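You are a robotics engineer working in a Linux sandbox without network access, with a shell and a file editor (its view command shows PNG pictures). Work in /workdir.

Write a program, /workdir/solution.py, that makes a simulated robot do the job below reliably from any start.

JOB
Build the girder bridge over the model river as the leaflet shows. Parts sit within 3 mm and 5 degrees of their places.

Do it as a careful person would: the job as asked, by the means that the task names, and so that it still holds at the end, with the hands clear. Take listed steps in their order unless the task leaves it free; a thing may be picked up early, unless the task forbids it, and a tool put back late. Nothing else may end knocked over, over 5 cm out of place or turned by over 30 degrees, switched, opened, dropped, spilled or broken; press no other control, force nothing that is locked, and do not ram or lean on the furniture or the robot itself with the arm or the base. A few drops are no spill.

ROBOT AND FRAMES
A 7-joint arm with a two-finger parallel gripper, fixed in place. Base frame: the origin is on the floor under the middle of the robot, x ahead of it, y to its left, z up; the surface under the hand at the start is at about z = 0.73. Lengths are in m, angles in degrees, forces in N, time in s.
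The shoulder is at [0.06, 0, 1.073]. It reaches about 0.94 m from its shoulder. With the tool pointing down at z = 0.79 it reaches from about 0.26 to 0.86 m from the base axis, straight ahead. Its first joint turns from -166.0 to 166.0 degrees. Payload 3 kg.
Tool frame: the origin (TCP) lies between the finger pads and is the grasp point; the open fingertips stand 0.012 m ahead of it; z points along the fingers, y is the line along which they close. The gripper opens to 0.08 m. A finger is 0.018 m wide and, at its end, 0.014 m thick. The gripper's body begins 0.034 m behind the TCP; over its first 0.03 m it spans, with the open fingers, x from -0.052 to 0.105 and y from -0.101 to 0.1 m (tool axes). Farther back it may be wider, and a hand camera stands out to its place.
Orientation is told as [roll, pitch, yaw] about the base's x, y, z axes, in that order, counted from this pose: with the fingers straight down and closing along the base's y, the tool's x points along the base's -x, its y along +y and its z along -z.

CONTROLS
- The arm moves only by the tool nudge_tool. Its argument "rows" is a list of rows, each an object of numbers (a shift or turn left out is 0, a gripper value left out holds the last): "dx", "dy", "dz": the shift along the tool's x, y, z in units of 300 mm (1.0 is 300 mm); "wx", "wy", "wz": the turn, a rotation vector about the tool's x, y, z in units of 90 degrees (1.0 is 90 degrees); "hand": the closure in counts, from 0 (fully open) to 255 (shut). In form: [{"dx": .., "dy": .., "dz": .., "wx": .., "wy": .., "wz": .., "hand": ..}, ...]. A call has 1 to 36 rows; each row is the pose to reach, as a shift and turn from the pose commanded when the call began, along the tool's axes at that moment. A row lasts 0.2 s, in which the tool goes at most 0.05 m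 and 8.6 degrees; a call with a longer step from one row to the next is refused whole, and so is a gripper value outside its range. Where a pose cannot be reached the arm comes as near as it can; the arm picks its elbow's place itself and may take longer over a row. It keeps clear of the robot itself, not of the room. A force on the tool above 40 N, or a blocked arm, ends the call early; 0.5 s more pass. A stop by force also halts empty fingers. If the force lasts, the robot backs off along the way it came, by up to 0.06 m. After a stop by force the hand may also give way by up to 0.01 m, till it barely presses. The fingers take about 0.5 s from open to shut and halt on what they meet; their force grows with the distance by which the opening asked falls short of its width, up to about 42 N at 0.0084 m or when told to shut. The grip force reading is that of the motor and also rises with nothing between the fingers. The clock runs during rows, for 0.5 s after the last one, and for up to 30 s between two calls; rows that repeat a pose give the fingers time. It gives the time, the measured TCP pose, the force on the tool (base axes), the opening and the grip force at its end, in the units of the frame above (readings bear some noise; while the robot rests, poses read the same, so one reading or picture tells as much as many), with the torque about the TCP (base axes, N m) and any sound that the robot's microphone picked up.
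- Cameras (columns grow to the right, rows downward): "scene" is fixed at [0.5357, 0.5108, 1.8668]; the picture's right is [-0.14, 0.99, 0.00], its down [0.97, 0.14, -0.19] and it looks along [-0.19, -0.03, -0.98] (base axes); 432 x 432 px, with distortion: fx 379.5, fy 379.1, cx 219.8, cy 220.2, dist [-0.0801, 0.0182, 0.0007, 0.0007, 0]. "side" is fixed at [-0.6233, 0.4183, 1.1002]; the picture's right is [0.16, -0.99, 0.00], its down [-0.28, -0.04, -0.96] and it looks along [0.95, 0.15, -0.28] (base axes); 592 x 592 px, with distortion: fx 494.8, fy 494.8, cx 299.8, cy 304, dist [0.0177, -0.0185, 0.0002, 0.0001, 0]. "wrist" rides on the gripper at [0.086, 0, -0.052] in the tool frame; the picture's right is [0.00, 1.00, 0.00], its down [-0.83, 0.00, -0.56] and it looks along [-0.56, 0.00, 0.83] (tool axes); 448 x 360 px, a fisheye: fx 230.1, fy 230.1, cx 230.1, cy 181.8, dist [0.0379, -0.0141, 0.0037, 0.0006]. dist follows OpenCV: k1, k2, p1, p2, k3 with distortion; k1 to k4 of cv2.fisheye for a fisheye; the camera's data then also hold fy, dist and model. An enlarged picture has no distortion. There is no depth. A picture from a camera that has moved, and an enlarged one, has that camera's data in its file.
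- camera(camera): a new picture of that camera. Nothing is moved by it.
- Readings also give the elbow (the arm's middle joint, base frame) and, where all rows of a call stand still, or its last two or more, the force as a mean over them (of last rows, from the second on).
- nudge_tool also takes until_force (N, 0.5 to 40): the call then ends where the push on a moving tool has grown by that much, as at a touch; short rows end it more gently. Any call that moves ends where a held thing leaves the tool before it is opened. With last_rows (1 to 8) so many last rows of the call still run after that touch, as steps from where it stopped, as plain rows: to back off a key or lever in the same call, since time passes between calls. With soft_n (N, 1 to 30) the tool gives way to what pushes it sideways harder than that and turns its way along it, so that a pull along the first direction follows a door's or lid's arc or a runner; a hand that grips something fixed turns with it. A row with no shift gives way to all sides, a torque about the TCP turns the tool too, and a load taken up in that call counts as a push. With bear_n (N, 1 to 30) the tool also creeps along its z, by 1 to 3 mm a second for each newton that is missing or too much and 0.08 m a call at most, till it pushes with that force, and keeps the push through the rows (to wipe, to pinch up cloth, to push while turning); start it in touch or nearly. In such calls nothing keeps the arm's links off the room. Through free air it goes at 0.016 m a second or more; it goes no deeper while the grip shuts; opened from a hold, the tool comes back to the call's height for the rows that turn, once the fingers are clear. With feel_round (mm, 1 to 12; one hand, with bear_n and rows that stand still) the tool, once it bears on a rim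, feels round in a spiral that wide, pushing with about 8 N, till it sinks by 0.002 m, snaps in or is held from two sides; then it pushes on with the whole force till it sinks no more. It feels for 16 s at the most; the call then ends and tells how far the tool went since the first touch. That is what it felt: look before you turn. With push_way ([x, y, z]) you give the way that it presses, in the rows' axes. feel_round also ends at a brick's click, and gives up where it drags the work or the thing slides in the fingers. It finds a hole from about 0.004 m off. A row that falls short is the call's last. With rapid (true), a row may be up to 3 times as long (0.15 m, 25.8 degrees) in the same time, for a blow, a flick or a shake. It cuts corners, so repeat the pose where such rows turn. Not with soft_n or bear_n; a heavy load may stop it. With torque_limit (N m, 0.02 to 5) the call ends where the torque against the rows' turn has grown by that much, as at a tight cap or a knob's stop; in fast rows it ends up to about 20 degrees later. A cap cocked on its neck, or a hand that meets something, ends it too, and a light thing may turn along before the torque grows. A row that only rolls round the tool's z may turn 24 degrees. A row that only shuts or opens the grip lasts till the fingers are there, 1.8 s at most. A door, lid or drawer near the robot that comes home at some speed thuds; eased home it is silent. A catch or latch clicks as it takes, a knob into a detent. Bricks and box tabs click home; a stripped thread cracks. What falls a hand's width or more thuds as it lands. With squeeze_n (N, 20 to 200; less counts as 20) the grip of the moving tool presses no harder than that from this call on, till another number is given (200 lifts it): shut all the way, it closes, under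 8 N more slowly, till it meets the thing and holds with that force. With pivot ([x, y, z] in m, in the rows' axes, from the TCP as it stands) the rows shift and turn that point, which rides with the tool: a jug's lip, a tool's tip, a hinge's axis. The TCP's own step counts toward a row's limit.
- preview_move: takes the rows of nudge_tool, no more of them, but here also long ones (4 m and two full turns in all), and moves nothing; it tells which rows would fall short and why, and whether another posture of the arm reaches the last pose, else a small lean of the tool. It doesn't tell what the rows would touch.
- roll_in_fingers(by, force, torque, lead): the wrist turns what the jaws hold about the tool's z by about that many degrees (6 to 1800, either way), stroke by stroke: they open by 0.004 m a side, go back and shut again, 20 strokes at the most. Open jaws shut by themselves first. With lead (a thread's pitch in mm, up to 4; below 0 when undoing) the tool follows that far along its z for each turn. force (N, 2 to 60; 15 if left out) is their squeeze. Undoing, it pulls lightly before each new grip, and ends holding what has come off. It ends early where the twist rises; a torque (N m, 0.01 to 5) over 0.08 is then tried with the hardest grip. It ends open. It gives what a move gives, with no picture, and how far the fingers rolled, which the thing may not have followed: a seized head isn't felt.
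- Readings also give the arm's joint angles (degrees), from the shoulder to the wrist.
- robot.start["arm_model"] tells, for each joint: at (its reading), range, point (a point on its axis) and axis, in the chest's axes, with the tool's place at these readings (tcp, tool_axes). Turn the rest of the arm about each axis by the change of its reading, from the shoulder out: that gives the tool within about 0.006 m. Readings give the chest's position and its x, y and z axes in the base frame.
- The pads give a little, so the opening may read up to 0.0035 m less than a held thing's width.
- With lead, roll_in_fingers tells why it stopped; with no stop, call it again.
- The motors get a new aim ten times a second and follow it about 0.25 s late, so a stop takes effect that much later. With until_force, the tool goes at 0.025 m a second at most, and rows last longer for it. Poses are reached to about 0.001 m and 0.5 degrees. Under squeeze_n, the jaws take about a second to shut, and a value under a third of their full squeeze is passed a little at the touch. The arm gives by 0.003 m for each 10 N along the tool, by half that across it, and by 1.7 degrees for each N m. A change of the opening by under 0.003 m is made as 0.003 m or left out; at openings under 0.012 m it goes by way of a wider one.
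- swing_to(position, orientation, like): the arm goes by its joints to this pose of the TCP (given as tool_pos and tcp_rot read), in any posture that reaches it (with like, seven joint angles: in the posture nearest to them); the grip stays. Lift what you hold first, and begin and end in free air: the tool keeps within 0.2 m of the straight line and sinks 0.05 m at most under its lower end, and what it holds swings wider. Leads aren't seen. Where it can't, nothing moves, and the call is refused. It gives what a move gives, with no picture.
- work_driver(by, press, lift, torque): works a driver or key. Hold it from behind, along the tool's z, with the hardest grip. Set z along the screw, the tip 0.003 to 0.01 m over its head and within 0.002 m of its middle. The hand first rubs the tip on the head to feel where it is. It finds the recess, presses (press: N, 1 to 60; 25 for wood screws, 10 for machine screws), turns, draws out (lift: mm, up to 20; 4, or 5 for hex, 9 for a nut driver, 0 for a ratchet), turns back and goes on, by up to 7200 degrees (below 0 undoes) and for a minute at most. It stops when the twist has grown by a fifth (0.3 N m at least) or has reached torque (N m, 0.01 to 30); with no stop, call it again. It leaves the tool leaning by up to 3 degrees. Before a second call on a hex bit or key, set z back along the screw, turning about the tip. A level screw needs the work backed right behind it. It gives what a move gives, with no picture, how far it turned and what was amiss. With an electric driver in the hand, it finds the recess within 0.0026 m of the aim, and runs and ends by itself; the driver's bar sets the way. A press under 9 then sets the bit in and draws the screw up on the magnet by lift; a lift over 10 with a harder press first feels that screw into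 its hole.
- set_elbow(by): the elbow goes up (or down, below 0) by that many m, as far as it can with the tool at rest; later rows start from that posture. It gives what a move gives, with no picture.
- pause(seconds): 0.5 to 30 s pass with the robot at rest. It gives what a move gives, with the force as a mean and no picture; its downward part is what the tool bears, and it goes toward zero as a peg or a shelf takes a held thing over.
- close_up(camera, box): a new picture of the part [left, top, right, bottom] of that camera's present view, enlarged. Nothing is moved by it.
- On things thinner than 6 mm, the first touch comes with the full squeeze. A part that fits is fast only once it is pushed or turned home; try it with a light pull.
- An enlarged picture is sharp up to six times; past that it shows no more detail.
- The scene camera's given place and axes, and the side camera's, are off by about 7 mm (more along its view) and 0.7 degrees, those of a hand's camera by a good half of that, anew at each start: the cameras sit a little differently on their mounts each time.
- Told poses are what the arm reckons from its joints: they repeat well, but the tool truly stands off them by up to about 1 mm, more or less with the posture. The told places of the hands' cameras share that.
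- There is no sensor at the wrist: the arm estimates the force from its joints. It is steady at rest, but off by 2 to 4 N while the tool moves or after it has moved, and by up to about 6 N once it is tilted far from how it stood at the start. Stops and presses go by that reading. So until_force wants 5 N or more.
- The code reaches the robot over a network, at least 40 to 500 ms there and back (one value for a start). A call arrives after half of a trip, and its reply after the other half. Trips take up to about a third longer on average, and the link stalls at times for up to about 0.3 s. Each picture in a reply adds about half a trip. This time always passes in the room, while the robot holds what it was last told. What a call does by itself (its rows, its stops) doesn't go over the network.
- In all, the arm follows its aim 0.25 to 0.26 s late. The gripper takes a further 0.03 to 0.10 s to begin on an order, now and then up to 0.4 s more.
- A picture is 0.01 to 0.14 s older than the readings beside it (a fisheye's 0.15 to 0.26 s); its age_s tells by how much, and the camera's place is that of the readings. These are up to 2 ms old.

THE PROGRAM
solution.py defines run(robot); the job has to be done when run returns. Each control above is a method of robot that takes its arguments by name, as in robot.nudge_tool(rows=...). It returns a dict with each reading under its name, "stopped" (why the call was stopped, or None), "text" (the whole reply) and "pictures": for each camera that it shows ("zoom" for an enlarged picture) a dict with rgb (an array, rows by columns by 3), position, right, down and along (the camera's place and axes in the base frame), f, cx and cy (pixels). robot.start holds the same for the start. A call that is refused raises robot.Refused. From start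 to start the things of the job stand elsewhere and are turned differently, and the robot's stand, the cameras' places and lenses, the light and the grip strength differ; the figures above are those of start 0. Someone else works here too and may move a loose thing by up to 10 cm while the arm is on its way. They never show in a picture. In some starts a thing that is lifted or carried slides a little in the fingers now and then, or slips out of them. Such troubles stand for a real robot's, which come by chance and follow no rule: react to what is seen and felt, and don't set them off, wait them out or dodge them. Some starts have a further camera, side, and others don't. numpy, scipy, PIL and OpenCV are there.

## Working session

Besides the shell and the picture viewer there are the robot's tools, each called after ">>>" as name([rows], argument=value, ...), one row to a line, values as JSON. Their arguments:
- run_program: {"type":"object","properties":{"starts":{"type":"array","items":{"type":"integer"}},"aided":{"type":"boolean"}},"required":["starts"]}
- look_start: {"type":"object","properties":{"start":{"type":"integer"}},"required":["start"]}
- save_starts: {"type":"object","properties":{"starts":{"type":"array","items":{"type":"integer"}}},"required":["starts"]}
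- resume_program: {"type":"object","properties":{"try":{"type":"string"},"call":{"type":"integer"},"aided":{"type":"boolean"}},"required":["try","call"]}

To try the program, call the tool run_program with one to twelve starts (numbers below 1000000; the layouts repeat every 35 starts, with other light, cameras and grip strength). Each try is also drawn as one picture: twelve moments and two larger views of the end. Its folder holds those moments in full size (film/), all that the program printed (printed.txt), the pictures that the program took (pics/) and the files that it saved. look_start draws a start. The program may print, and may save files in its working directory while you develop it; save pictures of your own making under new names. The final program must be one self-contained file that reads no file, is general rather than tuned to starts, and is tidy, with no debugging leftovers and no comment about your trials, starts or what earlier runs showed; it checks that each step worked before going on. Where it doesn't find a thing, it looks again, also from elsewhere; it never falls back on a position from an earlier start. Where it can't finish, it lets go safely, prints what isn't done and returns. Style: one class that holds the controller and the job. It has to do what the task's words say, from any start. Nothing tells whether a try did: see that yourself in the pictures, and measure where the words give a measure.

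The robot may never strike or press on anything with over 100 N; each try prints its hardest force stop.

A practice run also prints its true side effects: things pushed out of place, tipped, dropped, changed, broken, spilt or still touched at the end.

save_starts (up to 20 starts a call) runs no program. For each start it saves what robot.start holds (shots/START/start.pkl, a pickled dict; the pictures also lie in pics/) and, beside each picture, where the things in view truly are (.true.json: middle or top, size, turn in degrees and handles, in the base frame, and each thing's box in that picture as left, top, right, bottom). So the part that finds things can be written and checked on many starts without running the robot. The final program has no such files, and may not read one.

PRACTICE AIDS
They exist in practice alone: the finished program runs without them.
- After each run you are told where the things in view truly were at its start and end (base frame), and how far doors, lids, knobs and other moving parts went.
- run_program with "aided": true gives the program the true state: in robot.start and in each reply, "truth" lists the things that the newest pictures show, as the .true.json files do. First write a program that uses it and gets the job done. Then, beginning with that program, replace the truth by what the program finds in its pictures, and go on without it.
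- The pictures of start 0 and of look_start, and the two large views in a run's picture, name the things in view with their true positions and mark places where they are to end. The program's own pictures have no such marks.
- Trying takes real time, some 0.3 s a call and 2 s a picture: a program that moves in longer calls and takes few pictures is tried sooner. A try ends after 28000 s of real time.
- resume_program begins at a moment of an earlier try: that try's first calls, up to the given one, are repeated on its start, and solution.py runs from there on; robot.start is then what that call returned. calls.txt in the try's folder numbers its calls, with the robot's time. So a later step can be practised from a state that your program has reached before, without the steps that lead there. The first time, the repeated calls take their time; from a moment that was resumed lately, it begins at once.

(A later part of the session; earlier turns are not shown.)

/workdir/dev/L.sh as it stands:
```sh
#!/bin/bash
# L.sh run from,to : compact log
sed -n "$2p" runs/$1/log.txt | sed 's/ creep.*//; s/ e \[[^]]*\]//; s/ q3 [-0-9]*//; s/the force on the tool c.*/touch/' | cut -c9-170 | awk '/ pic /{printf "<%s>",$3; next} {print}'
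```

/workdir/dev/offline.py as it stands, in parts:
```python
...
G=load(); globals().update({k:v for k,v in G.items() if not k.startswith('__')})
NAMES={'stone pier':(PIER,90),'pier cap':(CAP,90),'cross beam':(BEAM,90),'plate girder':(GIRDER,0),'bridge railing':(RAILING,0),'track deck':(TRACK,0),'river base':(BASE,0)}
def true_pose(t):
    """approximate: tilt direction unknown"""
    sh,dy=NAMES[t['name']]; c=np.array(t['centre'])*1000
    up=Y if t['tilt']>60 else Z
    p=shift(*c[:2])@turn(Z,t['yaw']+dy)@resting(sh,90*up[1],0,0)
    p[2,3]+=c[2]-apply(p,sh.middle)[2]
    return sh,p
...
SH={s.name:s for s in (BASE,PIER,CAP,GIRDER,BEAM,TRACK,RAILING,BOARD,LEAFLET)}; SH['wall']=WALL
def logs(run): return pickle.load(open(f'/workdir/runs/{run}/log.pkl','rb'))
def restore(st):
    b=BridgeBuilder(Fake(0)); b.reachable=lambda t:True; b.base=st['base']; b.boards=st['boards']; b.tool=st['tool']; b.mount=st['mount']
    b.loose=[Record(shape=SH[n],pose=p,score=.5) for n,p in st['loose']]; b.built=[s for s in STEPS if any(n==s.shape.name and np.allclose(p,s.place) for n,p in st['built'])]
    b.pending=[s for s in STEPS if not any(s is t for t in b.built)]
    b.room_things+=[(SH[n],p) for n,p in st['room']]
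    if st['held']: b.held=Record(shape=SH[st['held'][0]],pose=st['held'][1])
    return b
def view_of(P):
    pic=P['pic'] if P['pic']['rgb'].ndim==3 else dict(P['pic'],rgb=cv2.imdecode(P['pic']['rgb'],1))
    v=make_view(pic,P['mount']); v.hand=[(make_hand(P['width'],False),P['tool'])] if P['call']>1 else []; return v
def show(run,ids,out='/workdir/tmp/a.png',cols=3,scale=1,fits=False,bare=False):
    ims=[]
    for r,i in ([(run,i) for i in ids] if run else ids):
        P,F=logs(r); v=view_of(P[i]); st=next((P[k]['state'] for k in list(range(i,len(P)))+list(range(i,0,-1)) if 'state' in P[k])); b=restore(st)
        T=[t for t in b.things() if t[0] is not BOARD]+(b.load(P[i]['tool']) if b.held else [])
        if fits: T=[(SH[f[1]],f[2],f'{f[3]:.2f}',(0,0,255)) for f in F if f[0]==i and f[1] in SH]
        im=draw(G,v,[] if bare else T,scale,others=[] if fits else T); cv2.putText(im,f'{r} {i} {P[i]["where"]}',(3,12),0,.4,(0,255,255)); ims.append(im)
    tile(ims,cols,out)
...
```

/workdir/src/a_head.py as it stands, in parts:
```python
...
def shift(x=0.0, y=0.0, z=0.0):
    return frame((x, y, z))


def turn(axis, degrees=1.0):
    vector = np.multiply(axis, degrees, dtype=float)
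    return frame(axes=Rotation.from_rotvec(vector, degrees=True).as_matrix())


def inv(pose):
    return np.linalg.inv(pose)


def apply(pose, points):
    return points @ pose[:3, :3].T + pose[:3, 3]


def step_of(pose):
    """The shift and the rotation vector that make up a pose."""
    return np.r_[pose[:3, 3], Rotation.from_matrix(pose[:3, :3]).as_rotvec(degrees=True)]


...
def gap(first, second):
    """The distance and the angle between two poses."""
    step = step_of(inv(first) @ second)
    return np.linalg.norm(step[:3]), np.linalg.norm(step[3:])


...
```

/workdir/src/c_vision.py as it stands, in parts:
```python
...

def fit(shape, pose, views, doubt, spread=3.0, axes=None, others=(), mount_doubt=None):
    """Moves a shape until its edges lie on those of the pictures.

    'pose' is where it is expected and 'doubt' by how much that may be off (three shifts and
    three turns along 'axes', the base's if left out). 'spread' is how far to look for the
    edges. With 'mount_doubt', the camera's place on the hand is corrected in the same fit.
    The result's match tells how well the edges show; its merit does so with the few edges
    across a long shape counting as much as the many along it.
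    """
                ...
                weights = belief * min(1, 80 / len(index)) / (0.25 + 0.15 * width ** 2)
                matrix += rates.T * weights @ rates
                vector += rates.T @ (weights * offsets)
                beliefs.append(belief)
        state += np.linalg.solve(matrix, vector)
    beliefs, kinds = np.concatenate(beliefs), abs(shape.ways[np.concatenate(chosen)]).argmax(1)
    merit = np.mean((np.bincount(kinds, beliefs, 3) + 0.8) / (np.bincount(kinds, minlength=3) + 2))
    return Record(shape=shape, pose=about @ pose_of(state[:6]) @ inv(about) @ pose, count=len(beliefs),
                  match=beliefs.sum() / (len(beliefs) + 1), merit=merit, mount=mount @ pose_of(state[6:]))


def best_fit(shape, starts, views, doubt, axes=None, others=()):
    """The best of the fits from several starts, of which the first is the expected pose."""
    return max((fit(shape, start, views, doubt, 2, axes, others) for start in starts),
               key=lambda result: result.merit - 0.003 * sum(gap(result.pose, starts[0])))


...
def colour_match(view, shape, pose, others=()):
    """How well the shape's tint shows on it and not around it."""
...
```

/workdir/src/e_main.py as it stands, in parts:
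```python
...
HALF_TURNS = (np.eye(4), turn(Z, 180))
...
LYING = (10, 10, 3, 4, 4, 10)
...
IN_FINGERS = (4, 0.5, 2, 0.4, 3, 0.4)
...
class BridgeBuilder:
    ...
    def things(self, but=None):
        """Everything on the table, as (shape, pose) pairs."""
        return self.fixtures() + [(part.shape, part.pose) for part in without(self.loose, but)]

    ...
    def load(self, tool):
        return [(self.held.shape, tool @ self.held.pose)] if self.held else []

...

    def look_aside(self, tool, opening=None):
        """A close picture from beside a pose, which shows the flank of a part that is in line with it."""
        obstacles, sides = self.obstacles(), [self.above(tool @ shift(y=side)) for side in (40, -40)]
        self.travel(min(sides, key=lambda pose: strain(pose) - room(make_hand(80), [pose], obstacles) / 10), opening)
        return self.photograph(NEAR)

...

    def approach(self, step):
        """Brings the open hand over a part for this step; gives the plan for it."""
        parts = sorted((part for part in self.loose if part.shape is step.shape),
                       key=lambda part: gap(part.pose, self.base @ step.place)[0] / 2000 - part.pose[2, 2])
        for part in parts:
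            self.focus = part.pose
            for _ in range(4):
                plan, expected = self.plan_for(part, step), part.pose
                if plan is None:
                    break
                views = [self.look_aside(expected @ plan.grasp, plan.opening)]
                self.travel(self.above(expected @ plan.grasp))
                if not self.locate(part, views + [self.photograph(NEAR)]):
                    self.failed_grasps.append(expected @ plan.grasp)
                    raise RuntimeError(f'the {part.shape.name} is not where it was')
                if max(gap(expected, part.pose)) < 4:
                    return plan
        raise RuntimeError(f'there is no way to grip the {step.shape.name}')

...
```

View /workdir/tmp/a.png

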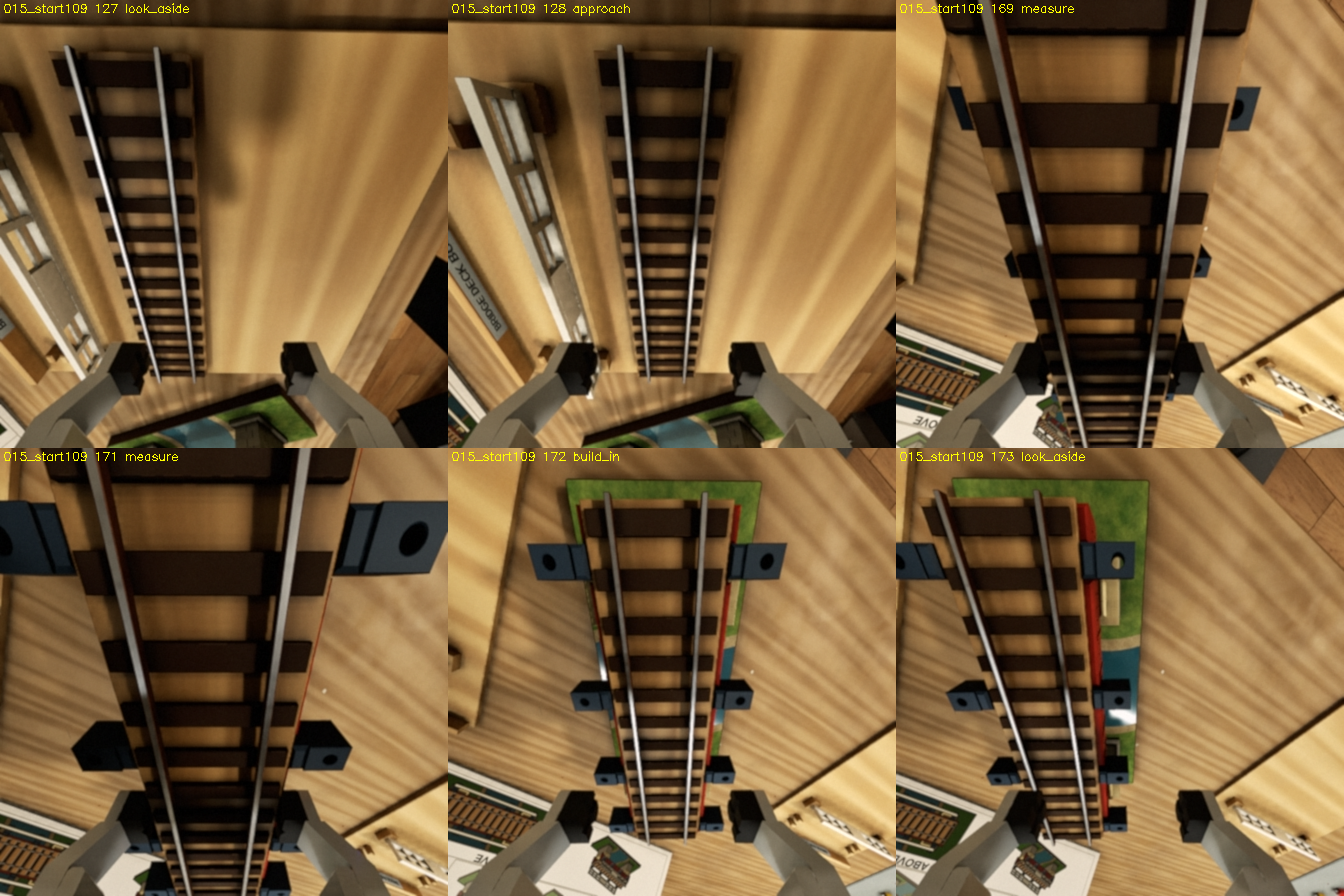

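```bash
cd /workdir && cat > dev/tr.py <<'E'
# tr.py run name [from] : truth of a thing over the pictures, relative to the base
import sys; sys.path.insert(0,'/workdir/dev')
import pickle,numpy as np
P,_=pickle.load(open(f'/workdir/runs/{sys.argv[1]}/log.pkl','rb')); last={}
for i,p in enumerate(P):
    for t in p['truth'] or []:
        if t['name']=='river base': B=t
    if i<int((sys.argv[3:] or [0])[0]): continue
    for t in p['truth'] or []:
        if sys.argv[2] in t['name']:
            a=np.radians(B['yaw']); d=(np.array(t['centre'])-B['centre'])*1000
            s=f"[{d[0]*np.cos(a)+d[1]*np.sin(a):.1f} {-d[0]*np.sin(a)+d[1]*np.cos(a):.1f} {t['centre'][2]*1000:.1f}] yaw {(t['yaw']-B['yaw']+90)%180-90:.1f} tilt {t['tilt']}"
            if s not in last: print(i,p['where'],s); last[s]=1
E
python dev/tr.py 015_start109 track 166; python - <<'E'
import pickle
P,_=pickle.load(open('/workdir/runs/015_start109/log.pkl','rb'))
print(P[172]['truth'][0], len(P))
E
dev/L.sh 015_start109 800,830
```

```text
166 look [134.9 255.1 747.0] yaw 57.0 tilt 0
169 measure [-0.7 -1.2 874.0] yaw 0.0 tilt 0
170 measure [-1.0 -0.3 853.0] yaw 0.0 tilt 0
171 measure [-1.2 0.7 840.0] yaw 0.0 tilt 1
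172 build_in [-1.2 0.7 838.0] yaw 0.0 tilt 0
183 measure [-1.2 0.7 837.0] yaw 0.0 tilt 0
185 measure [-0.7 -1.2 840.0] yaw -1.0 tilt 6
186 measure [-1.0 -0.3 840.0] yaw -1.0 tilt 6
188 build_in [-1.0 -0.3 841.0] yaw -1.0 tilt 6
{'name': 'river base', 'centre': [0.451, 0.407, 0.742], 'size': [0.29, 0.13, 0.024], 'yaw': -106.0, 'tilt': 0, 'foot_top_z': [0.73, 0.754]} 192
  base [0 -0.5 -0.5 -0.1 0 0.2] m=0.54
  #584 nudge 3 ['until'] t=996.4 [489.7 374.9 874.5] [0.5, 3.9, 74.9] F [0 0 2] w 4.9 
<183>  hold [-8.6 0.1 0.9 -0.7 2.9 -0.7] m=0.59/0.59 n=218
  base [0.3 0.5 0.5 0 0.1 -0.2] m=0.53
  #586 nudge 2 ['until'] t=998.3 [488.7 366.3 876.3] [0.3, 0.8, 73.5] F [1 -1 1] w 4.9 
<184>  hold [-0.2 0 0.9 -0.3 0.1 -0.1] m=0.61/0.63 n=248
  base [0.1 0.1 0.1 0 0 -0.1] m=0.51
  #588 nudge 2 [] t=1000.1 [487.9 366.3 876.2] [-0.5, 0.6, 74.0] F [1 0 1] w 4.9 
  #589 nudge 2 ['until'] t=1001.4 [487.9 366.4 871.7] [-0.8, 0.6, 73.5] F [0 0 2] w 4.9 stopped in row 2: touch
<185>  hold [-0.3 0 0.8 -0.1 -0.6 0] m=0.61/0.61 n=241
  base [0.1 -0.4 -1.3 0.1 -0.2 0.2] m=0.31
  #591 nudge 3 [] t=1003.5 [488 366.9 883.4] [-0.3, 0.7, 73.5] F [0 0 0] w 4.9 
  #592 nudge 1 ['until'] t=1004.4 [487.9 366.1 876.9] [-0.8, 2.0, 74.0] F [-1 -1 1] w 4.9 
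<186>  hold [-0.1 0 0.4 -0.1 0.1 0] m=0.59/0.61 n=246
  base [0.4 0 1.7 -0.1 0.1 0.1] m=0.46
  #594 nudge 1 ['until'] t=1006.0 [487.9 365.7 879.6] [-0.2, 1.7, 74.0] F [0 0 0] w 4.9 
<187>  hold [0 0 0.1 -0.1 -0.1 0] m=0.59/0.60 n=250
  base [-0.2 -0.1 -0.4 0 0 -0.1] m=0.47
  #596 nudge 2 [] t=1007.9 [487.9 366.5 876.3] [-0.6, 1.5, 73.5] F [1 0 1] w 4.9 
  #597 nudge 2 ['until'] t=1009.0 [487.7 365.9 866.2] [-0.6, 1.5, 74.0] F [0 0 2] w 4.9 
  #598 nudge 2 [] t=1010.2 [487.7 366 866.2] [-0.6, 1.5, 74.0] F [0 0 2] w 10.9 
  #599 nudge 5 [] t=1011.9 [487.1 366 915.5] [-0.6, 1.5, 74.0] F [1 0 1] w 10.9 
<188>  #601 nudge 6 [] t=1014.0 [525.5 354.9 916.1] [-0.6, 1.5, 74.0] F [0 0 0] w 10.9 
<189>  sits_right railing True [-0.3 0.7 -0.3 1.1 0.6 -0.1] [495.9 394.3 831.3][1.1 0.7 -105.9] m=0.63/0.58 n=751
```

```bash
cd /workdir && python dev/tr.py 015_start109 railing 178;python dev/tr.py 015_start109 beam 178; python dev/tr.py 015_start109 girder 178; python dev/tr.py 015_start109 cap 178;  python -c "
import sys; sys.path.insert(0,'dev')
from offline import *
show(None,[('015_start109',i) for i in (182,184,185,187,188,189)],bare=True)
"
```

```text
178 build_in [-249.6 -301.5 758.0] yaw 56.0 tilt 0
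178 build_in [-1.9 -44.2 850.0] yaw 0.0 tilt 0
182 measure [-3.5 44.8 884.0] yaw 0.0 tilt 0
183 measure [-9.5 44.1 859.0] yaw 1.0 tilt 3
184 measure [-1.8 46.3 863.0] yaw 0.0 tilt 0
185 measure [-1.8 46.3 859.0] yaw 0.0 tilt 1
185 measure [-1.9 -44.2 850.0] yaw 0.0 tilt 1
186 measure [-0.6 45.6 863.0] yaw 0.0 tilt 1
186 measure [-1.6 -45.2 850.0] yaw 0.0 tilt 0
187 measure [-0.6 45.6 865.0] yaw 0.0 tilt 0
188 build_in [-0.6 45.6 850.0] yaw 0.0 tilt 0
178 build_in [31.0 0.6 831.0] yaw 0.0 tilt 0
178 build_in [-97.8 0.0 831.0] yaw 0.0 tilt 0
178 build_in [-33.5 0.8 831.0] yaw 0.0 tilt 0
178 build_in [94.4 1.1 831.0] yaw 0.0 tilt 0
183 measure [-96.8 0.3 831.0] yaw -1.0 tilt 0
183 measure [95.3 1.3 831.0] yaw 0.0 tilt 0
184 measure [31.0 0.6 831.0] yaw -1.0 tilt 0
184 measure [-96.8 0.3 831.0] yaw -2.0 tilt 0
184 measure [-32.6 1.1 831.0] yaw -1.0 tilt 0
184 measure [95.6 0.4 831.0] yaw -1.0 tilt 0
185 measure [31.3 -0.4 831.0] yaw 0.0 tilt 0
185 measure [-96.8 0.3 831.0] yaw 0.0 tilt 0
185 measure [-33.2 -0.2 831.0] yaw 0.0 tilt 0
178 build_in [-1.3 29.8 815.0] yaw 0.0 tilt 0
178 build_in [-1.9 -29.7 815.0] yaw 0.0 tilt 0
183 measure [-0.3 30.1 815.0] yaw 0.0 tilt 0
185 measure [-0.9 -29.4 815.0] yaw 0.0 tilt 0
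178 build_in [84.2 0.2 800.0] yaw 0.0 tilt 0
178 build_in [-85.4 0.5 800.0] yaw 0.0 tilt 0
```

View /workdir/tmp/a.png

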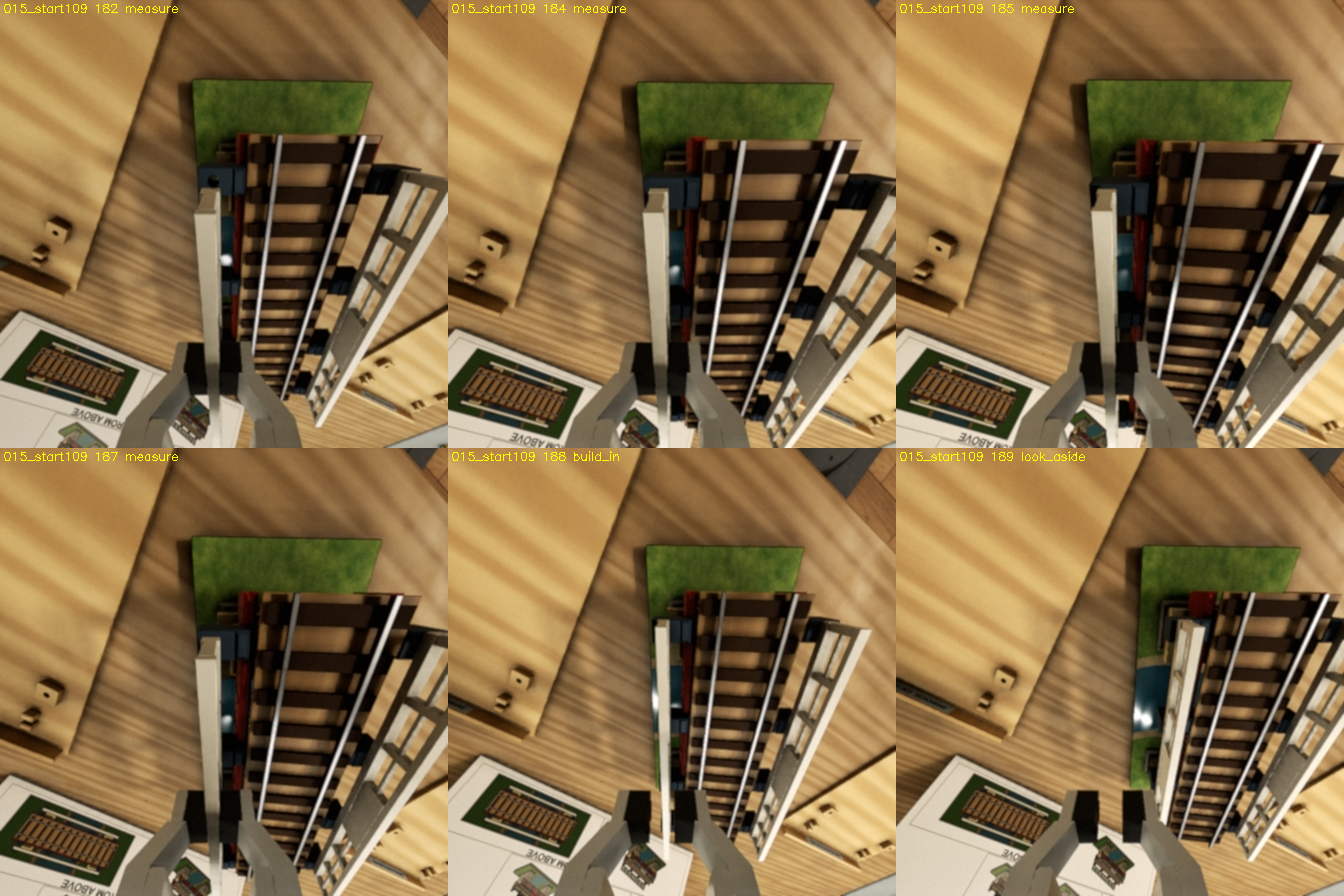

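```bash
cd /workdir && cat > tmp/s1.py <<'E'
# gather candidate fits with per-class evidence
import sys; sys.path.insert(0,'/workdir/dev')
import vis
_l=vis.load
src=open('/workdir/src/c_vision.py').read()
from offline import *
code=src[src.index('def fit('):src.index('def best_fit')].replace("merit=merit,","merit=merit, sums=np.bincount(kinds, beliefs, 3), counts=np.bincount(kinds, minlength=3),")
exec(code,G); fit=G['fit']
out=[]
for run in sys.argv[2:]:
    P,_=logs(run)
    for i,p in enumerate(P):
        if 'state' not in p or p['where'] not in ('measure','approach','look_aside'): continue
        b=restore(p['state']); T=[(true_pose(t),t) for t in p['truth'] if t['name'] in NAMES]
        if p['where']=='measure':
            if not b.held or P[i-1]['where']=='measure': continue
            sh=b.held.shape; c=apply(p['tool']@b.held.pose,sh.middle); views=[view_of(p)]; kind='hold'
        else:
            if P[i-1]['where'] not in('look_aside','build_in'): continue
            views=[view_of(P[i-1]),view_of(p)]; kind='locate' if p['where']=='approach' else 'sits'
            c=(p if kind=='locate' else P[i-1])['tool'][:3,3]-(0,0,60); sh=None
            if kind=='sits': sh=SH[p['state']['built'][-1][0]]; c=apply(b.base@p['state']['built'][-1][1],sh.middle)
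            else: sh=b.pending[0].shape
        cand=[(np.linalg.norm(apply(q,s.middle)-c),q,t) for (s,q),t in T if s is sh]
        if not cand: continue
        d,q,t=min(cand,key=lambda x:x[0])
        if t['tilt']>1 or d>70: continue
        others=[th for th in b.things() if not(th[0] is sh and np.linalg.norm(apply(th[1],sh.middle)-apply(q,sh.middle))<22)]
        if kind=='hold':
            h=min((q@H for H in HALF_TURNS),key=lambda a:gap(a,p['tool']@b.held.pose)[1]); 
            est=p['tool']@b.held.pose; e=step_of(inv(est)@h); h=est@shift(e[0],0,e[2])@turn(Y,e[4]); hp=inv(p['tool'])@h
            starts=[p['tool']@shift(x,0,z)@turn(Y,pi)@hp for x,z,pi in product((0,5,-5,10,-10),(0,4,-4),(0,5,-5))]
            R=[fit(sh,s,views,IN_FINGERS,2,p['tool']) for s in starts]; others=[]
        else:
            starts=[q@shift(*s) for s in [(0,0),(0,3),(0,-3)]+[(x,0) for x in (4.5,-4.5,9,-9,18,-18)]]
            R=[fit(sh,s,views,LYING,2,None,others) for s in starts]
        out.append(dict(run=run,i=i,kind=kind,name=sh.name,c=[dict(step=step_of(inv(starts[0])@r.pose),sums=r.sums,counts=r.counts,colour=np.mean([colour_match(v,sh,r.pose,others) for v in views])) for r in R]))
pickle.dump(out,open(f'/workdir/tmp/s1_{sys.argv[1]}.pkl','wb'))
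E
export OMP_NUM_THREADS=1 OPENBLAS_NUM_THREADS=1; time (python tmp/s1.py a 015_start108 015_start109 015_start112 014_start72 014_start78 & python tmp/s1.py b 015_start114 015_start116 015_start119 014_start80 014_start82 014_start91; wait)
```

```text
real	1m6.405s
user	2m10.993s
sys	0m0.745s
```

```bash
cd /workdir && cat > tmp/s2.py <<'E'
import pickle,numpy as np,collections
np.set_printoptions(suppress=True,precision=2,linewidth=200)
D=sum((pickle.load(open(f'/workdir/tmp/s1_{k}.pkl','rb')) for k in 'ab'),[])
R={'match':lambda c:c['sums'].sum()/(c['counts'].sum()+1),
 'merit':lambda c:np.mean((c['sums']+.8)/(c['counts']+2)),
 'two':lambda c:.5*(c['sums'][0]+.8)/(c['counts'][0]+2)+.5*(c['sums'][1:].sum()+.8)/(c['counts'][1:].sum()+2),
 'm8':lambda c:np.mean((c['sums']+.4*8)/(c['counts']+8)),
 'sqrt':lambda c:np.sum(c['sums']/np.sqrt(c['counts']+3))/np.sum(np.sqrt(c['counts']+3)),
}
R['sqrt+c']=lambda c:R['sqrt'](c)+.3*c['colour']
R['two+c']=lambda c:R['two'](c)+.3*c['colour']
R['match+c']=lambda c:R['match'](c)+.3*c['colour']
print(' '*26,*[f'{k:>12}' for k in R])
for kind in('hold','locate','sits'):
  for name in('pier','cap','girder','cross beam','track','railing'):
    E=[d for d in D if d['kind']==kind and d['name']==name]; row=[]
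    for k,f in R.items():
        M=[]
        for d in E:
            ref=d['c'][0]['step']
            good=[f(c) for c in d['c'] if np.linalg.norm((c['step']-ref)[:3])<2 and np.linalg.norm((c['step']-ref)[3:])<1.5]
            bad=[f(c) for c in d['c'] if np.linalg.norm((c['step']-ref)[:3])>3 or np.linalg.norm((c['step']-ref)[3:])>2.5]
            if bad: M.append(max(good)-max(bad))
        M=np.array(M or [9]); row.append(f'{(M<0).sum():3d}/{M.min():6.3f}  ')
    S=np.array([d['c'][0]['step'] for d in E]).reshape(-1,6)
    print(f'{kind:7}{name:11}n={len(E):3d}  ',*row,S.std(0).round(1))
E
python tmp/s2.py
```

```text
                                  match        merit          two           m8         sqrt       sqrt+c        two+c      match+c
hold   pier       n= 20     0/ 0.007     0/ 0.073     0/ 0.141     0/ 0.008     1/-0.002     1/-0.002     0/ 0.060     0/ 0.007   [0.9 0.3 0.4 0.1 0.3 0. ]
hold   cap        n= 20     0/ 0.132     0/ 0.131     0/ 0.131     0/ 0.120     0/ 0.133     0/ 0.135     0/ 0.133     0/ 0.134   [0.9 0.1 0.5 0.1 0.4 0. ]
hold   girder     n= 23     6/-0.038     6/-0.052     7/-0.020     6/-0.063     5/-0.093     3/-0.017     4/-0.024     4/-0.037   [0.7 0.3 0.7 0.2 0.4 0.1]
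hold   cross beam n= 44     0/ 0.051     0/ 0.046     0/ 0.052     0/ 0.044     0/ 0.050     0/ 0.044     0/ 0.037     0/ 0.039   [0.8 0.1 0.6 0.1 0.4 0. ]
hold   track      n= 11     0/ 0.033     1/-0.009     0/ 0.031     0/ 0.018     0/ 0.030     0/ 0.167     0/ 0.164     0/ 0.167   [0.5 0.1 0.4 0.1 0.2 0. ]
hold   railing    n= 18     5/-0.071     5/-0.103     6/-0.136     5/-0.069     5/-0.075     4/-0.090     7/-0.176     6/-0.111   [1.9 0.2 1.3 0.2 1.4 0. ]
locate pier       n= 16     0/ 0.057     0/ 0.042     0/ 0.059     0/ 0.041     0/ 0.049     0/ 0.049     0/ 0.059     0/ 0.057   [1.  0.8 0.5 0.4 0.3 0.3]
locate cap        n= 30     0/ 0.048     0/ 0.074     0/ 0.033     0/ 0.069     0/ 0.068     0/ 0.111     0/ 0.077     0/ 0.092   [0.8 0.7 0.7 0.7 0.5 0.3]
locate girder     n= 22     3/-0.043     2/-0.074     2/-0.064     2/-0.070     2/-0.057     1/-0.062     2/-0.069     3/-0.048   [0.7 0.7 0.9 0.5 0.3 0.3]
locate cross beam n= 38     0/ 0.085     0/ 0.083     0/ 0.086     0/ 0.077     0/ 0.085     0/ 0.090     0/ 0.088     0/ 0.085   [0.9 0.9 0.8 0.6 0.5 0.3]
locate track      n= 31     1/-0.031    24/-0.153     1/-0.035    21/-0.091     8/-0.051     3/-0.041     2/-0.025     2/-0.021   [1.  0.6 0.4 0.3 0.3 0.3]
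locate railing    n= 19     2/-0.060     0/ 0.060     1/-0.041     0/ 0.048     2/-0.010     1/-0.099     1/-0.109     2/-0.128   [0.8 0.9 1.6 0.5 0.3 0.4]
sits   pier       n= 12     1/-0.039     1/-0.023     1/-0.040     1/-0.023     1/-0.031     1/-0.031     1/-0.040     1/-0.039   [0.9 0.7 0.5 0.9 0.4 0.4]
sits   cap        n= 12     0/ 0.123     0/ 0.151     0/ 0.112     0/ 0.145     0/ 0.149     0/ 0.180     0/ 0.183     0/ 0.158   [0.9 0.6 0.4 0.5 0.4 0.4]
sits   girder     n= 12     1/-0.024     0/ 0.021     0/ 0.010     0/ 0.019     1/-0.002     1/-0.001     0/ 0.011     1/-0.023   [0.5 0.6 0.5 0.4 0.3 0.4]
sits   cross beam n= 24     0/ 0.170     0/ 0.166     0/ 0.170     0/ 0.156     0/ 0.166     0/ 0.166     0/ 0.170     0/ 0.176   [1.1 0.8 0.4 0.7 0.2 0.3]
sits   track      n=  5     0/ 0.016     4/-0.077     0/ 0.017     4/-0.044     0/ 0.001     0/ 0.019     0/ 0.027     0/ 0.026   [0.8 0.5 0.3 0.4 0.3 0.2]
sits   railing    n= 11     0/ 0.028     0/ 0.109     0/ 0.074     0/ 0.093     0/ 0.058     0/ 0.060     0/ 0.076     0/ 0.030   [0.7 0.8 0.6 0.5 0.3 0.2]
```

```bash
cd /workdir && cat >> tmp/s2.py <<'E'
import sys
f=R['two']
for d in D:
    if d['name'] in sys.argv[1:]:
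        ref=d['c'][0]['step']; b=max(d['c'],key=f)
        if np.abs(b['step']-ref).max()>2.5: print(d['run'],d['i'],d['kind'],d['name'],ref.round(1),b['step'].round(1),(d['c'][0]['sums']/d['c'][0]['counts']),d['c'][0]['counts'],b['sums']/b['counts'],b['counts'])
E
python tmp/s2.py girder railing track pier 2>/dev/null | tail -n +20
```

```text
015_start108 40 hold girder [ 0.  -0.1  0.   0.   0.1 -0. ] [ 2.7 -0.2  1.1  0.   0.7  0. ] [0.69 0.38 0.57] [170  34  16] [0.71 0.37 0.65] [168  32  22]
015_start108 46 hold girder [-0.1 -0.   0.7  0.1  0.5  0. ] [ 5.2 -0.   2.1  0.1  0.4 -0. ] [0.59 0.42 0.61] [209  35  21] [0.6  0.38 0.71] [199  32  20]
015_start109 24 sits pier [-1.4  0.1  1.4 -1.1 -0.2  0.4] [-0.7  2.9  1.1  2.4 -0.7  0.5] [0.58 0.47 0.41] [171  72 108] [0.66 0.45 0.42] [171  72 108]
015_start109 71 hold girder [-0.2 -0.1  0.1 -0.2  0.8  0. ] [ 5.7 -0.   3.   0.6 -0.7 -0.1] [0.56 0.44 0.61] [241  34  37] [0.6  0.37 0.86] [234  25  31]
015_start109 77 locate girder [ 0.3  0.7  1.4  0.9 -0.  -0.3] [ 3.4  0.6  1.8  0.9  0.2 -0.2] [0.64 0.11 0.48] [567  84  77] [0.66 0.25 0.54] [562  84  77]
015_start109 78 hold girder [ 0.1 -0.1  0.7 -0.6  0.2  0.5] [ 5.1  0.1  2.6  0.1 -0.5  0.3] [0.55 0.31 0.67] [243  40  40] [0.53 0.4  0.71] [219  36  36]
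015_start109 182 hold railing [ 6.6  0.4 -0.5  0.3 -3.7 -0. ] [16.1  0.4 -1.6  0.3 -4.9 -0. ] [0.59 0.52 0.36] [228   5  34] [0.58 0.36 0.75] [252   5  14]
015_start112 88 hold railing [ 2.7 -0.4 -2.8 -0.6 -3.  -0.1] [ 5.4 -0.   6.1  0.   6.8 -0. ] [0.67 0.59 0.51] [97  5 22] [0.69 0.96  nan] [78  5  0]
014_start72 55 locate track [ 1.4 -0.3 -0.5  0.  -0.3  0.1] [19.8 -0.2 -0.3  0.4  0.1  0.1] [0.69 0.51 0.31] [369 293  14] [0.67 0.59 0.89] [350 266   4]
014_start72 60 hold railing [ 0.7  0.   1.8  0.1 -1.   0. ] [-4.5 -0.   1.5  0.  -0.8  0. ] [0.77  nan 0.75] [184   0   4] [0.76  nan 0.95] [184   0   3]
015_start114 105 hold railing [ 0.5  0.1  0.1  0.1 -0.2 -0. ] [5.7 0.  1.1 0.  1.  0. ] [0.84 0.88 0.61] [93  5 22] [0.81 0.92  nan] [83  5  0]
015_start116 94 hold railing [-3.   0.2  0.4  0.1  1.7  0. ] [-1.4  0.2  3.5  0.1 -0.3 -0. ] [0.66 0.62 0.59] [229   5  30] [0.65 0.77 0.81] [216   5  23]
015_start116 101 hold railing [ 3.4 -0.4 -0.7 -0.1 -1.5  0. ] [ 9.1 -0.4 -0.6 -0.1 -2.   0. ] [0.68 0.54 0.51] [242   5  29] [0.71 0.4  0.85] [224   5  12]
015_start119 39 hold girder [-0.3  0.3 -0.4  0.7  0.5 -0.1] [ 3.  -0.   1.1  0.1  0.  -0. ] [0.69 0.54 0.73] [229  29  34] [0.67 0.64 0.73] [158  22  19]
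014_start91 45 hold girder [-0.2  0.   2.   0.   0.6  0. ] [ 1.1  0.1 -2.8  0.1 -2.7  0. ] [0.53 0.73 0.97] [ 2  9 26] [0.83 0.52 0.91] [ 2  9 26]
014_start91 115 locate railing [ 0.3  0.   1.4 -0.2  0.2 -0.4] [-1.3  8.5 -3.8 10.   4.1  0.4] [0.67 0.58 0.47] [822  38 158] [0.69 0.19 0.63] [776  28 134]
```

```bash
cd /workdir && python -c "
import sys; sys.path.insert(0,'dev')
from offline import *
show(None,[('015_start109',71),('015_start109',78),('015_start108',46),('015_start112',88),('015_start116',101),('015_start114',105)],bare=True)
"; dev/L.sh 015_start109 340,420
```

```text
<78>  hold [-6.2 0 4.9 0.9 21 0.3] m=0.78/0.65 n=84
  base [0.1 -0.1 0 0 0 0] m=0.66
  #247 nudge 11 ['until'] t=515.6 [478.6 389.9 846.3] [0.5, -30.7, 73.7] F [1 -2 -2] w 6.0 
<79>  hold [-9.1 0 4 0 0.6 -0.3] m=0.85/0.74 n=12
  base [-0.1 0.1 -0.5 0.1 0.1 -0.3] m=0.55
  #249 nudge 2 ['until'] t=517.2 [475.5 379.7 843.8] [0.7, -31.1, 73.1] F [2 -1 1] w 6.0 
<80>  hold [5.8 0.1 2.7 0.7 -0.8 0.1] m=0.62/0.61 n=121
  base [1.6 -0.2 0.1 0 0 0] m=0.59
  #251 nudge 1 ['until'] t=518.6 [474.5 382.8 848.7] [1.5, -31.3, 73.3] F [1 -2 -2] w 6.0 
<81>  hold [2 0.1 -1.2 0.2 0 0.1] m=0.65/0.63 n=90
  base [-0.3 0.1 0 0 0 -0.1] m=0.60
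  #253 nudge 2 [] t=520.1 [476.5 384.6 847.4] [1.6, -30.2, 73.7] F [1 -2 -1] w 6.0 
  #254 nudge 2 ['until'] t=521.7 [476 384 837.3] [1.7, -29.9, 73.1] F [1 -2 -1] w 6.0 stopped in row 2: touch
<82>  hold [0.2 0 -1.5 0.1 -0.9 0] m=0.71/0.67 n=100
  base [0 0.2 -0.2 0 0 0] m=0.45
  #256 nudge 3 [] t=523.4 [476.1 385.2 852.6] [1.8, -30.6, 73.3] F [1 -2 -2] w 6.0 
  #257 set_e 0 ['by'] t=525.2 [475.7 385.1 851.8] [1.8, -30.6, 73.3] F [0 0 -2] w 6.0 
  #258 nudge 1 ['until'] t=526.1 [476.4 384.7 847.7] [1.4, -29.7, 73.5] F [0 -2 -1] w 6.0 
<83>  hold [4.4 0 3.9 -0.4 4.2 0.5] m=0.78/0.71 n=70
  base [-0.3 -0.2 0.4 0 0 0] m=0.55
  #260 nudge 3 ['until'] t=527.8 [476.3 387.5 854.2] [1.3, -33.8, 73.6] F [1 -2 -2] w 6.0 
<84>  hold [0 0 0.1 0.2 0 -0.2] m=0.73/0.65 n=69
  base [0.1 0 0.2 0 0 0] m=0.59
  #262 nudge 2 [] t=529.3 [476.3 387.5 852.1] [1.3, -33.7, 73.7] F [0 -1 -1] w 6.0 
  #263 nudge 2 ['until'] t=530.7 [476 387.7 844.1] [1.0, -33.7, 73.8] F [0 -2 2] w 6.0 stopped in row 2: touch
<85>  hold [-0.3 0 0 0 -0.1 0] m=0.72/0.62 n=68
  base [0.4 0.7 -0.1 0 0 -0.1] m=0.54
  #265 nudge 3 [] t=532.5 [476.5 387.1 859.2] [1.1, -33.9, 74.2] F [1 0 -2] w 6.0 
  #266 set_e 0 ['by'] t=533.8 [476.6 387.2 859.3] [1.1, -33.9, 74.2] F [0 0 -1] w 6.0 
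  #267 nudge 1 ['until'] t=534.7 [476.5 386.6 853.6] [1.1, -33.9, 73.7] F [1 -1 0] w 6.0 
<86>  hold [-0.1 0 -0.1 -0.1 -0.1 0.1] m=0.72/0.64 n=70
  base [0.9 0 0.2 0 0 0.2] m=0.54
  #269 nudge 2 [] t=536.2 [476.5 385.6 851.3] [1.1, -33.9, 73.7] F [2 0 -1] w 6.0 
  #270 nudge 2 ['until'] t=537.6 [476.9 385.4 843.5] [1.6, -33.5, 73.8] F [-1 0 -1] w 6.0 stopped in row 2: touch
<87>  hold [9.9 -0.1 3.9 -0.3 4.2 0.5] m=0.81/0.68 n=76
  base [0.1 0.3 0 0 0 0] m=0.53
  #272 nudge 3 [] t=539.3 [477 385.3 858.6] [1.6, -33.8, 73.9] F [0 -2 -2] w 6.0 
  #273 nudge 3 ['until'] t=540.6 [478 391.7 863.1] [0.2, -37.7, 74.3] F [0 -1 -2] w 6.0 
<88>  hold [0.5 -0.1 4.1 -0.1 3.4 0.2] m=0.82/0.68 n=73
  base [0 0 0 0 0 0] m=0.00
  #275 nudge 2 ['until'] t=542.1 [477.8 387.7 866.4] [0.7, -41.6, 74.5] F [0 0 -2] w 6.0 
<89>  hold [5.4 0 0 0 1.5 -0.1] m=0.76/0.65 n=81
  base [-0.8 -0.1 -0.4 0 0 -0.1] m=0.54
  #277 nudge 1 ['until'] t=543.5 [478.8 393.1 870.1] [0.1, -42.7, 74.8] F [0 -2 -1] w 6.0 
<90>  hold [2.2 0.1 0.6 0.1 1.8 0] m=0.84/0.68 n=68
  base [0 -0.2 0 0 0 0] m=0.45
  #279 nudge 2 [] t=545.0 [479 392.3 871.3] [0.0, -43.6, 74.5] F [1 -5 3] w 6.0 
  #280 nudge 2 ['until'] t=546.1 [479.4 392.1 870.1] [0.4, -43.3, 73.8] F [-1 -1 -1] w 6.0 stopped in row 2: touch
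<91>  hold [-0.2 0 0 -0.1 0.8 0] m=0.82/0.67 n=71
  base [0.5 -0.1 0.4 0 0 0.3] m=0.53
  #282 nudge 3 [] t=547.8 [479.7 391.8 884.9] [0.3, -43.1, 73.9] F [1 -2 -2] w 6.0 
!! build_in the girder does not go home [0.53, 0.5, 0.46, 0.52, 0.52, 0.42, 0.51, 0.53]
== recover 5
  #283 nudge 2 [] t=548.9 [479 391.9 900.3] [0.3, -43.1, 74.0] F [1 0 -2] w 6.0 
== set_down 5
  #284 nudge 18 [] t=553.2 [263 756.4 833.8] [-0.3, -45.3, 131.4] F [1 1 -2] w 6.0 
<92>  hold [-4.8 0.2 4.1 0.3 5.1 -0.2] m=0.92/0.73 n=65
  #286 nudge 3 ['until'] t=555.1 [267 751.2 815.3] [1.2, -50.5, 130.5] F [0 1 2] w 6.0 
  #287 nudge 3 ['until'] t=556.3 [266.9 751.8 814.7] [1.4, -50.1, 130.1] F [-2 1 3] w 6.0 stopped in row 2: touch
  #288 nudge 2 [] t=557.4 [267.8 750.5 813.9] [0.9, -50.5, 130.4] F [0 1 -2] w 12.0 
  #289 nudge 5 [] t=559.1 [267.9 751 864] [0.9, -50.5, 130.4] F [0 0 -1] w 12.0 
  #290 nudge 5 [] t=560.7 [268.9 751.6 954.1] [1.0, -50.4, 130.4] F [1 1 -2] w 12.0 
== rescan 5
  #292 nudge 14 [] t=564.8 [251.1 716.4 995.3] [0.1, -1.3, 75.2] F [0 0 0] w 80.1 
<93>  #295 nudge 23 [] t=570.6 [210.2 723.7 990] [0.4, 21.0, -144.7] F [0 -2 1] w 80.1 
```

View /workdir/tmp/a.png

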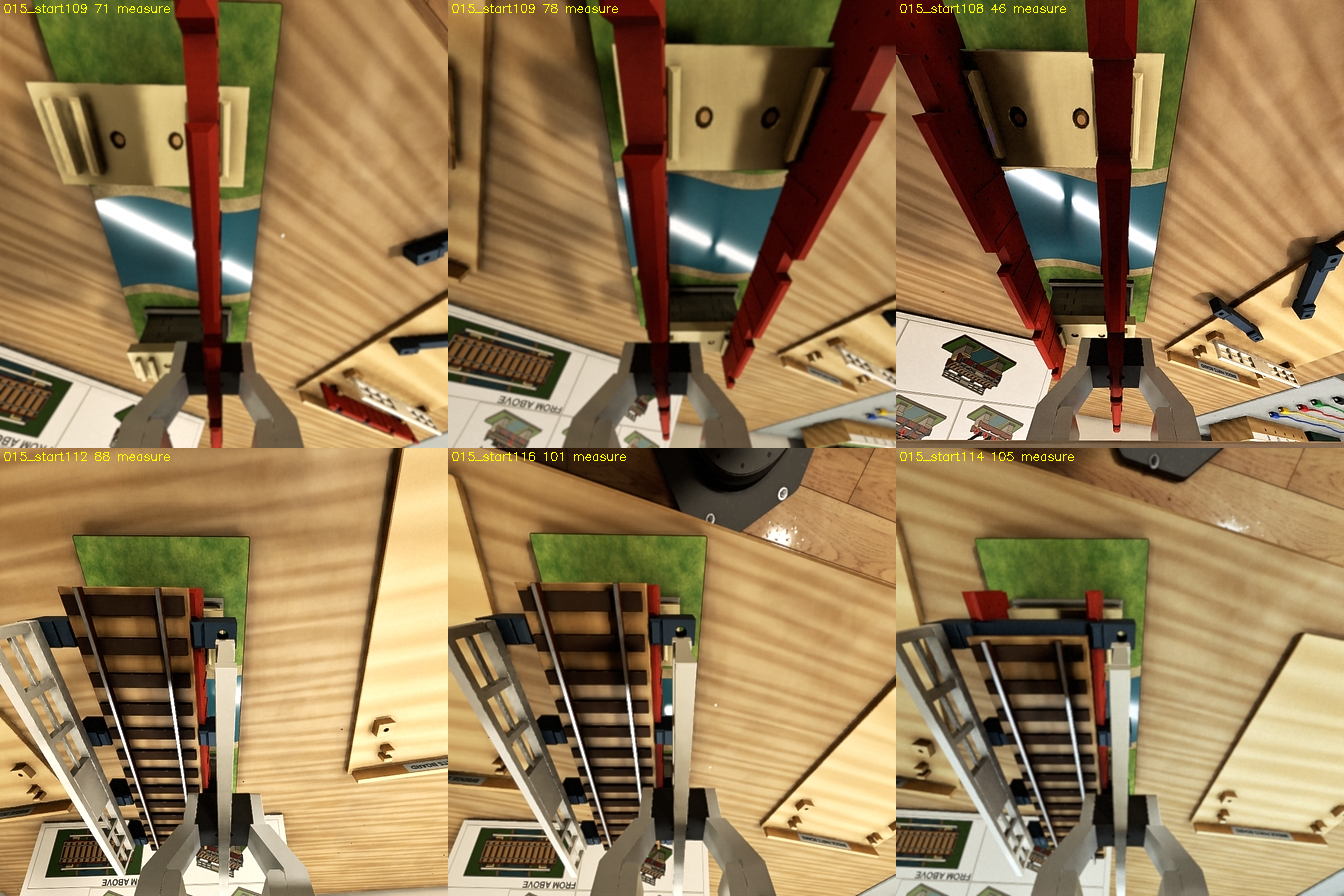

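```bash
cd /workdir && cat dev/slides.py; for r in 012 013 014 015; do python dev/slides.py $r 2>&1 | tail -22; done
```

```text
import sys,re,glob
for d in sorted(glob.glob(f'/workdir/runs/{sys.argv[1]}*')):
    out=[]
    for l in open(d+'/log.txt'):
        if '== complete' in l: cur=l.split('complete ')[1].strip(); k=0
        if '  hold' in l:
            v=[float(x) for x in re.search(r'hold \[([^\]]*)',l).group(1).split()]; k+=1
            if max(abs(v[0]),abs(v[2]))>2.2 or abs(v[4])>2.2: out.append(f'{cur}/{k}: x{v[0]} z{v[2]} p{v[4]} {l.split()[-2]}')
    if out: print(d.split('/')[-1],'; '.join(out))
012_start6 track 10/1: x-3.0 z1.7 p-0.7 m=0.52
013_start0 pier 1/1: x-0.4 z0.9 p3.3 m=0.78; cap 3/1: x-0.9 z0.0 p-3.2 m=0.69; cross beam 6/1: x-1.1 z1.7 p3.7 m=0.69
013_start12 cap 2/1: x-0.2 z4.5 p0.0 m=0.77
013_start13 girder 4/1: x4.1 z4.2 p1.9 m=0.50; girder 4/2: x0.1 z3.8 p-4.3 m=0.56; girder 4/3: x-4.3 z-0.1 p0.2 m=0.60; girder 4/5: x0.1 z5.1 p0.0 m=0.62; railing 11/1: x0.2 z2.5 p0.0 m=0.77
013_start9 cap 2/1: x0.0 z-2.0 p-2.3 m=0.74
014_start72 railing 11/1: x-0.1 z2.3 p-0.8 m=0.86; railing 12/1: x-4.0 z-4.0 p4.1 m=0.83; railing 12/2: x-3.5 z-0.5 p-0.8 m=0.83; railing 12/7: x-2.9 z0.3 p0.0 m=0.84; railing 12/1: x-0.1 z5.0 p-4.8 m=0.83
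014_start80 railing 11/1: x-4.1 z7.3 p-3.8 m=0.78; railing 11/2: x-5.6 z1.2 p0.7 m=0.82; railing 11/5: x0.1 z-2.7 p-0.2 m=0.80; railing 11/1: x-2.9 z2.2 p1.0 m=0.78; railing 12/1: x-1.6 z2.4 p-0.7 m=0.71; railing 12/1: x-5.6 z5.0 p0.2 m=0.56; railing 12/3: x-4.9 z2.3 p-0.7 m=0.59; railing 11/1: x0.5 z4.0 p-1.3 m=0.78; railing 12/1: x0.9 z5.3 p-4.5 m=0.76; railing 12/2: x-2.4 z-0.1 p-0.9 m=0.80
014_start82 railing 11/1: x0.4 z-2.4 p1.6 m=0.78; railing 12/1: x-4.7 z5.2 p-1.2 m=0.71
014_start91 pier 1/2: x-0.8 z-2.0 p-3.1 m=0.70; pier 1/5: x-1.7 z-2.0 p2.6 m=0.67; pier 1/6: x2.1 z2.8 p0.3 m=0.66; pier 1/7: x-0.4 z-0.9 p-3.0 m=0.69; cap 2/1: x0.3 z4.7 p0.8 m=0.73; cross beam 9/1: x-2.0 z2.0 p6.8 m=0.76; railing 11/1: x-3.2 z-4.4 p3.6 m=0.83
015_start108 cross beam 9/1: x1.0 z2.3 p2.1 m=0.77/0.77
015_start109 girder 5/1: x-6.2 z4.9 p21.0 m=0.78/0.65; girder 5/2: x-9.1 z4.0 p0.6 m=0.85/0.74; girder 5/3: x5.8 z2.7 p-0.8 m=0.62/0.61; girder 5/6: x4.4 z3.9 p4.2 m=0.78/0.71; girder 5/10: x9.9 z3.9 p4.2 m=0.81/0.68; girder 5/11: x0.5 z4.1 p3.4 m=0.82/0.68; girder 5/12: x5.4 z0.0 p1.5 m=0.76/0.65; girder 5/15: x-4.8 z4.1 p5.1 m=0.92/0.73; railing 12/1: x7.9 z0.8 p-4.0 m=0.50/0.59; railing 12/2: x-8.6 z0.9 p2.9 m=0.59/0.59
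015_start114 cap 3/1: x5.5 z10.7 p11.7 m=0.55/0.52
015_start116 cap 2/1: x0.1 z2.6 p0.0 m=0.69/0.68
```

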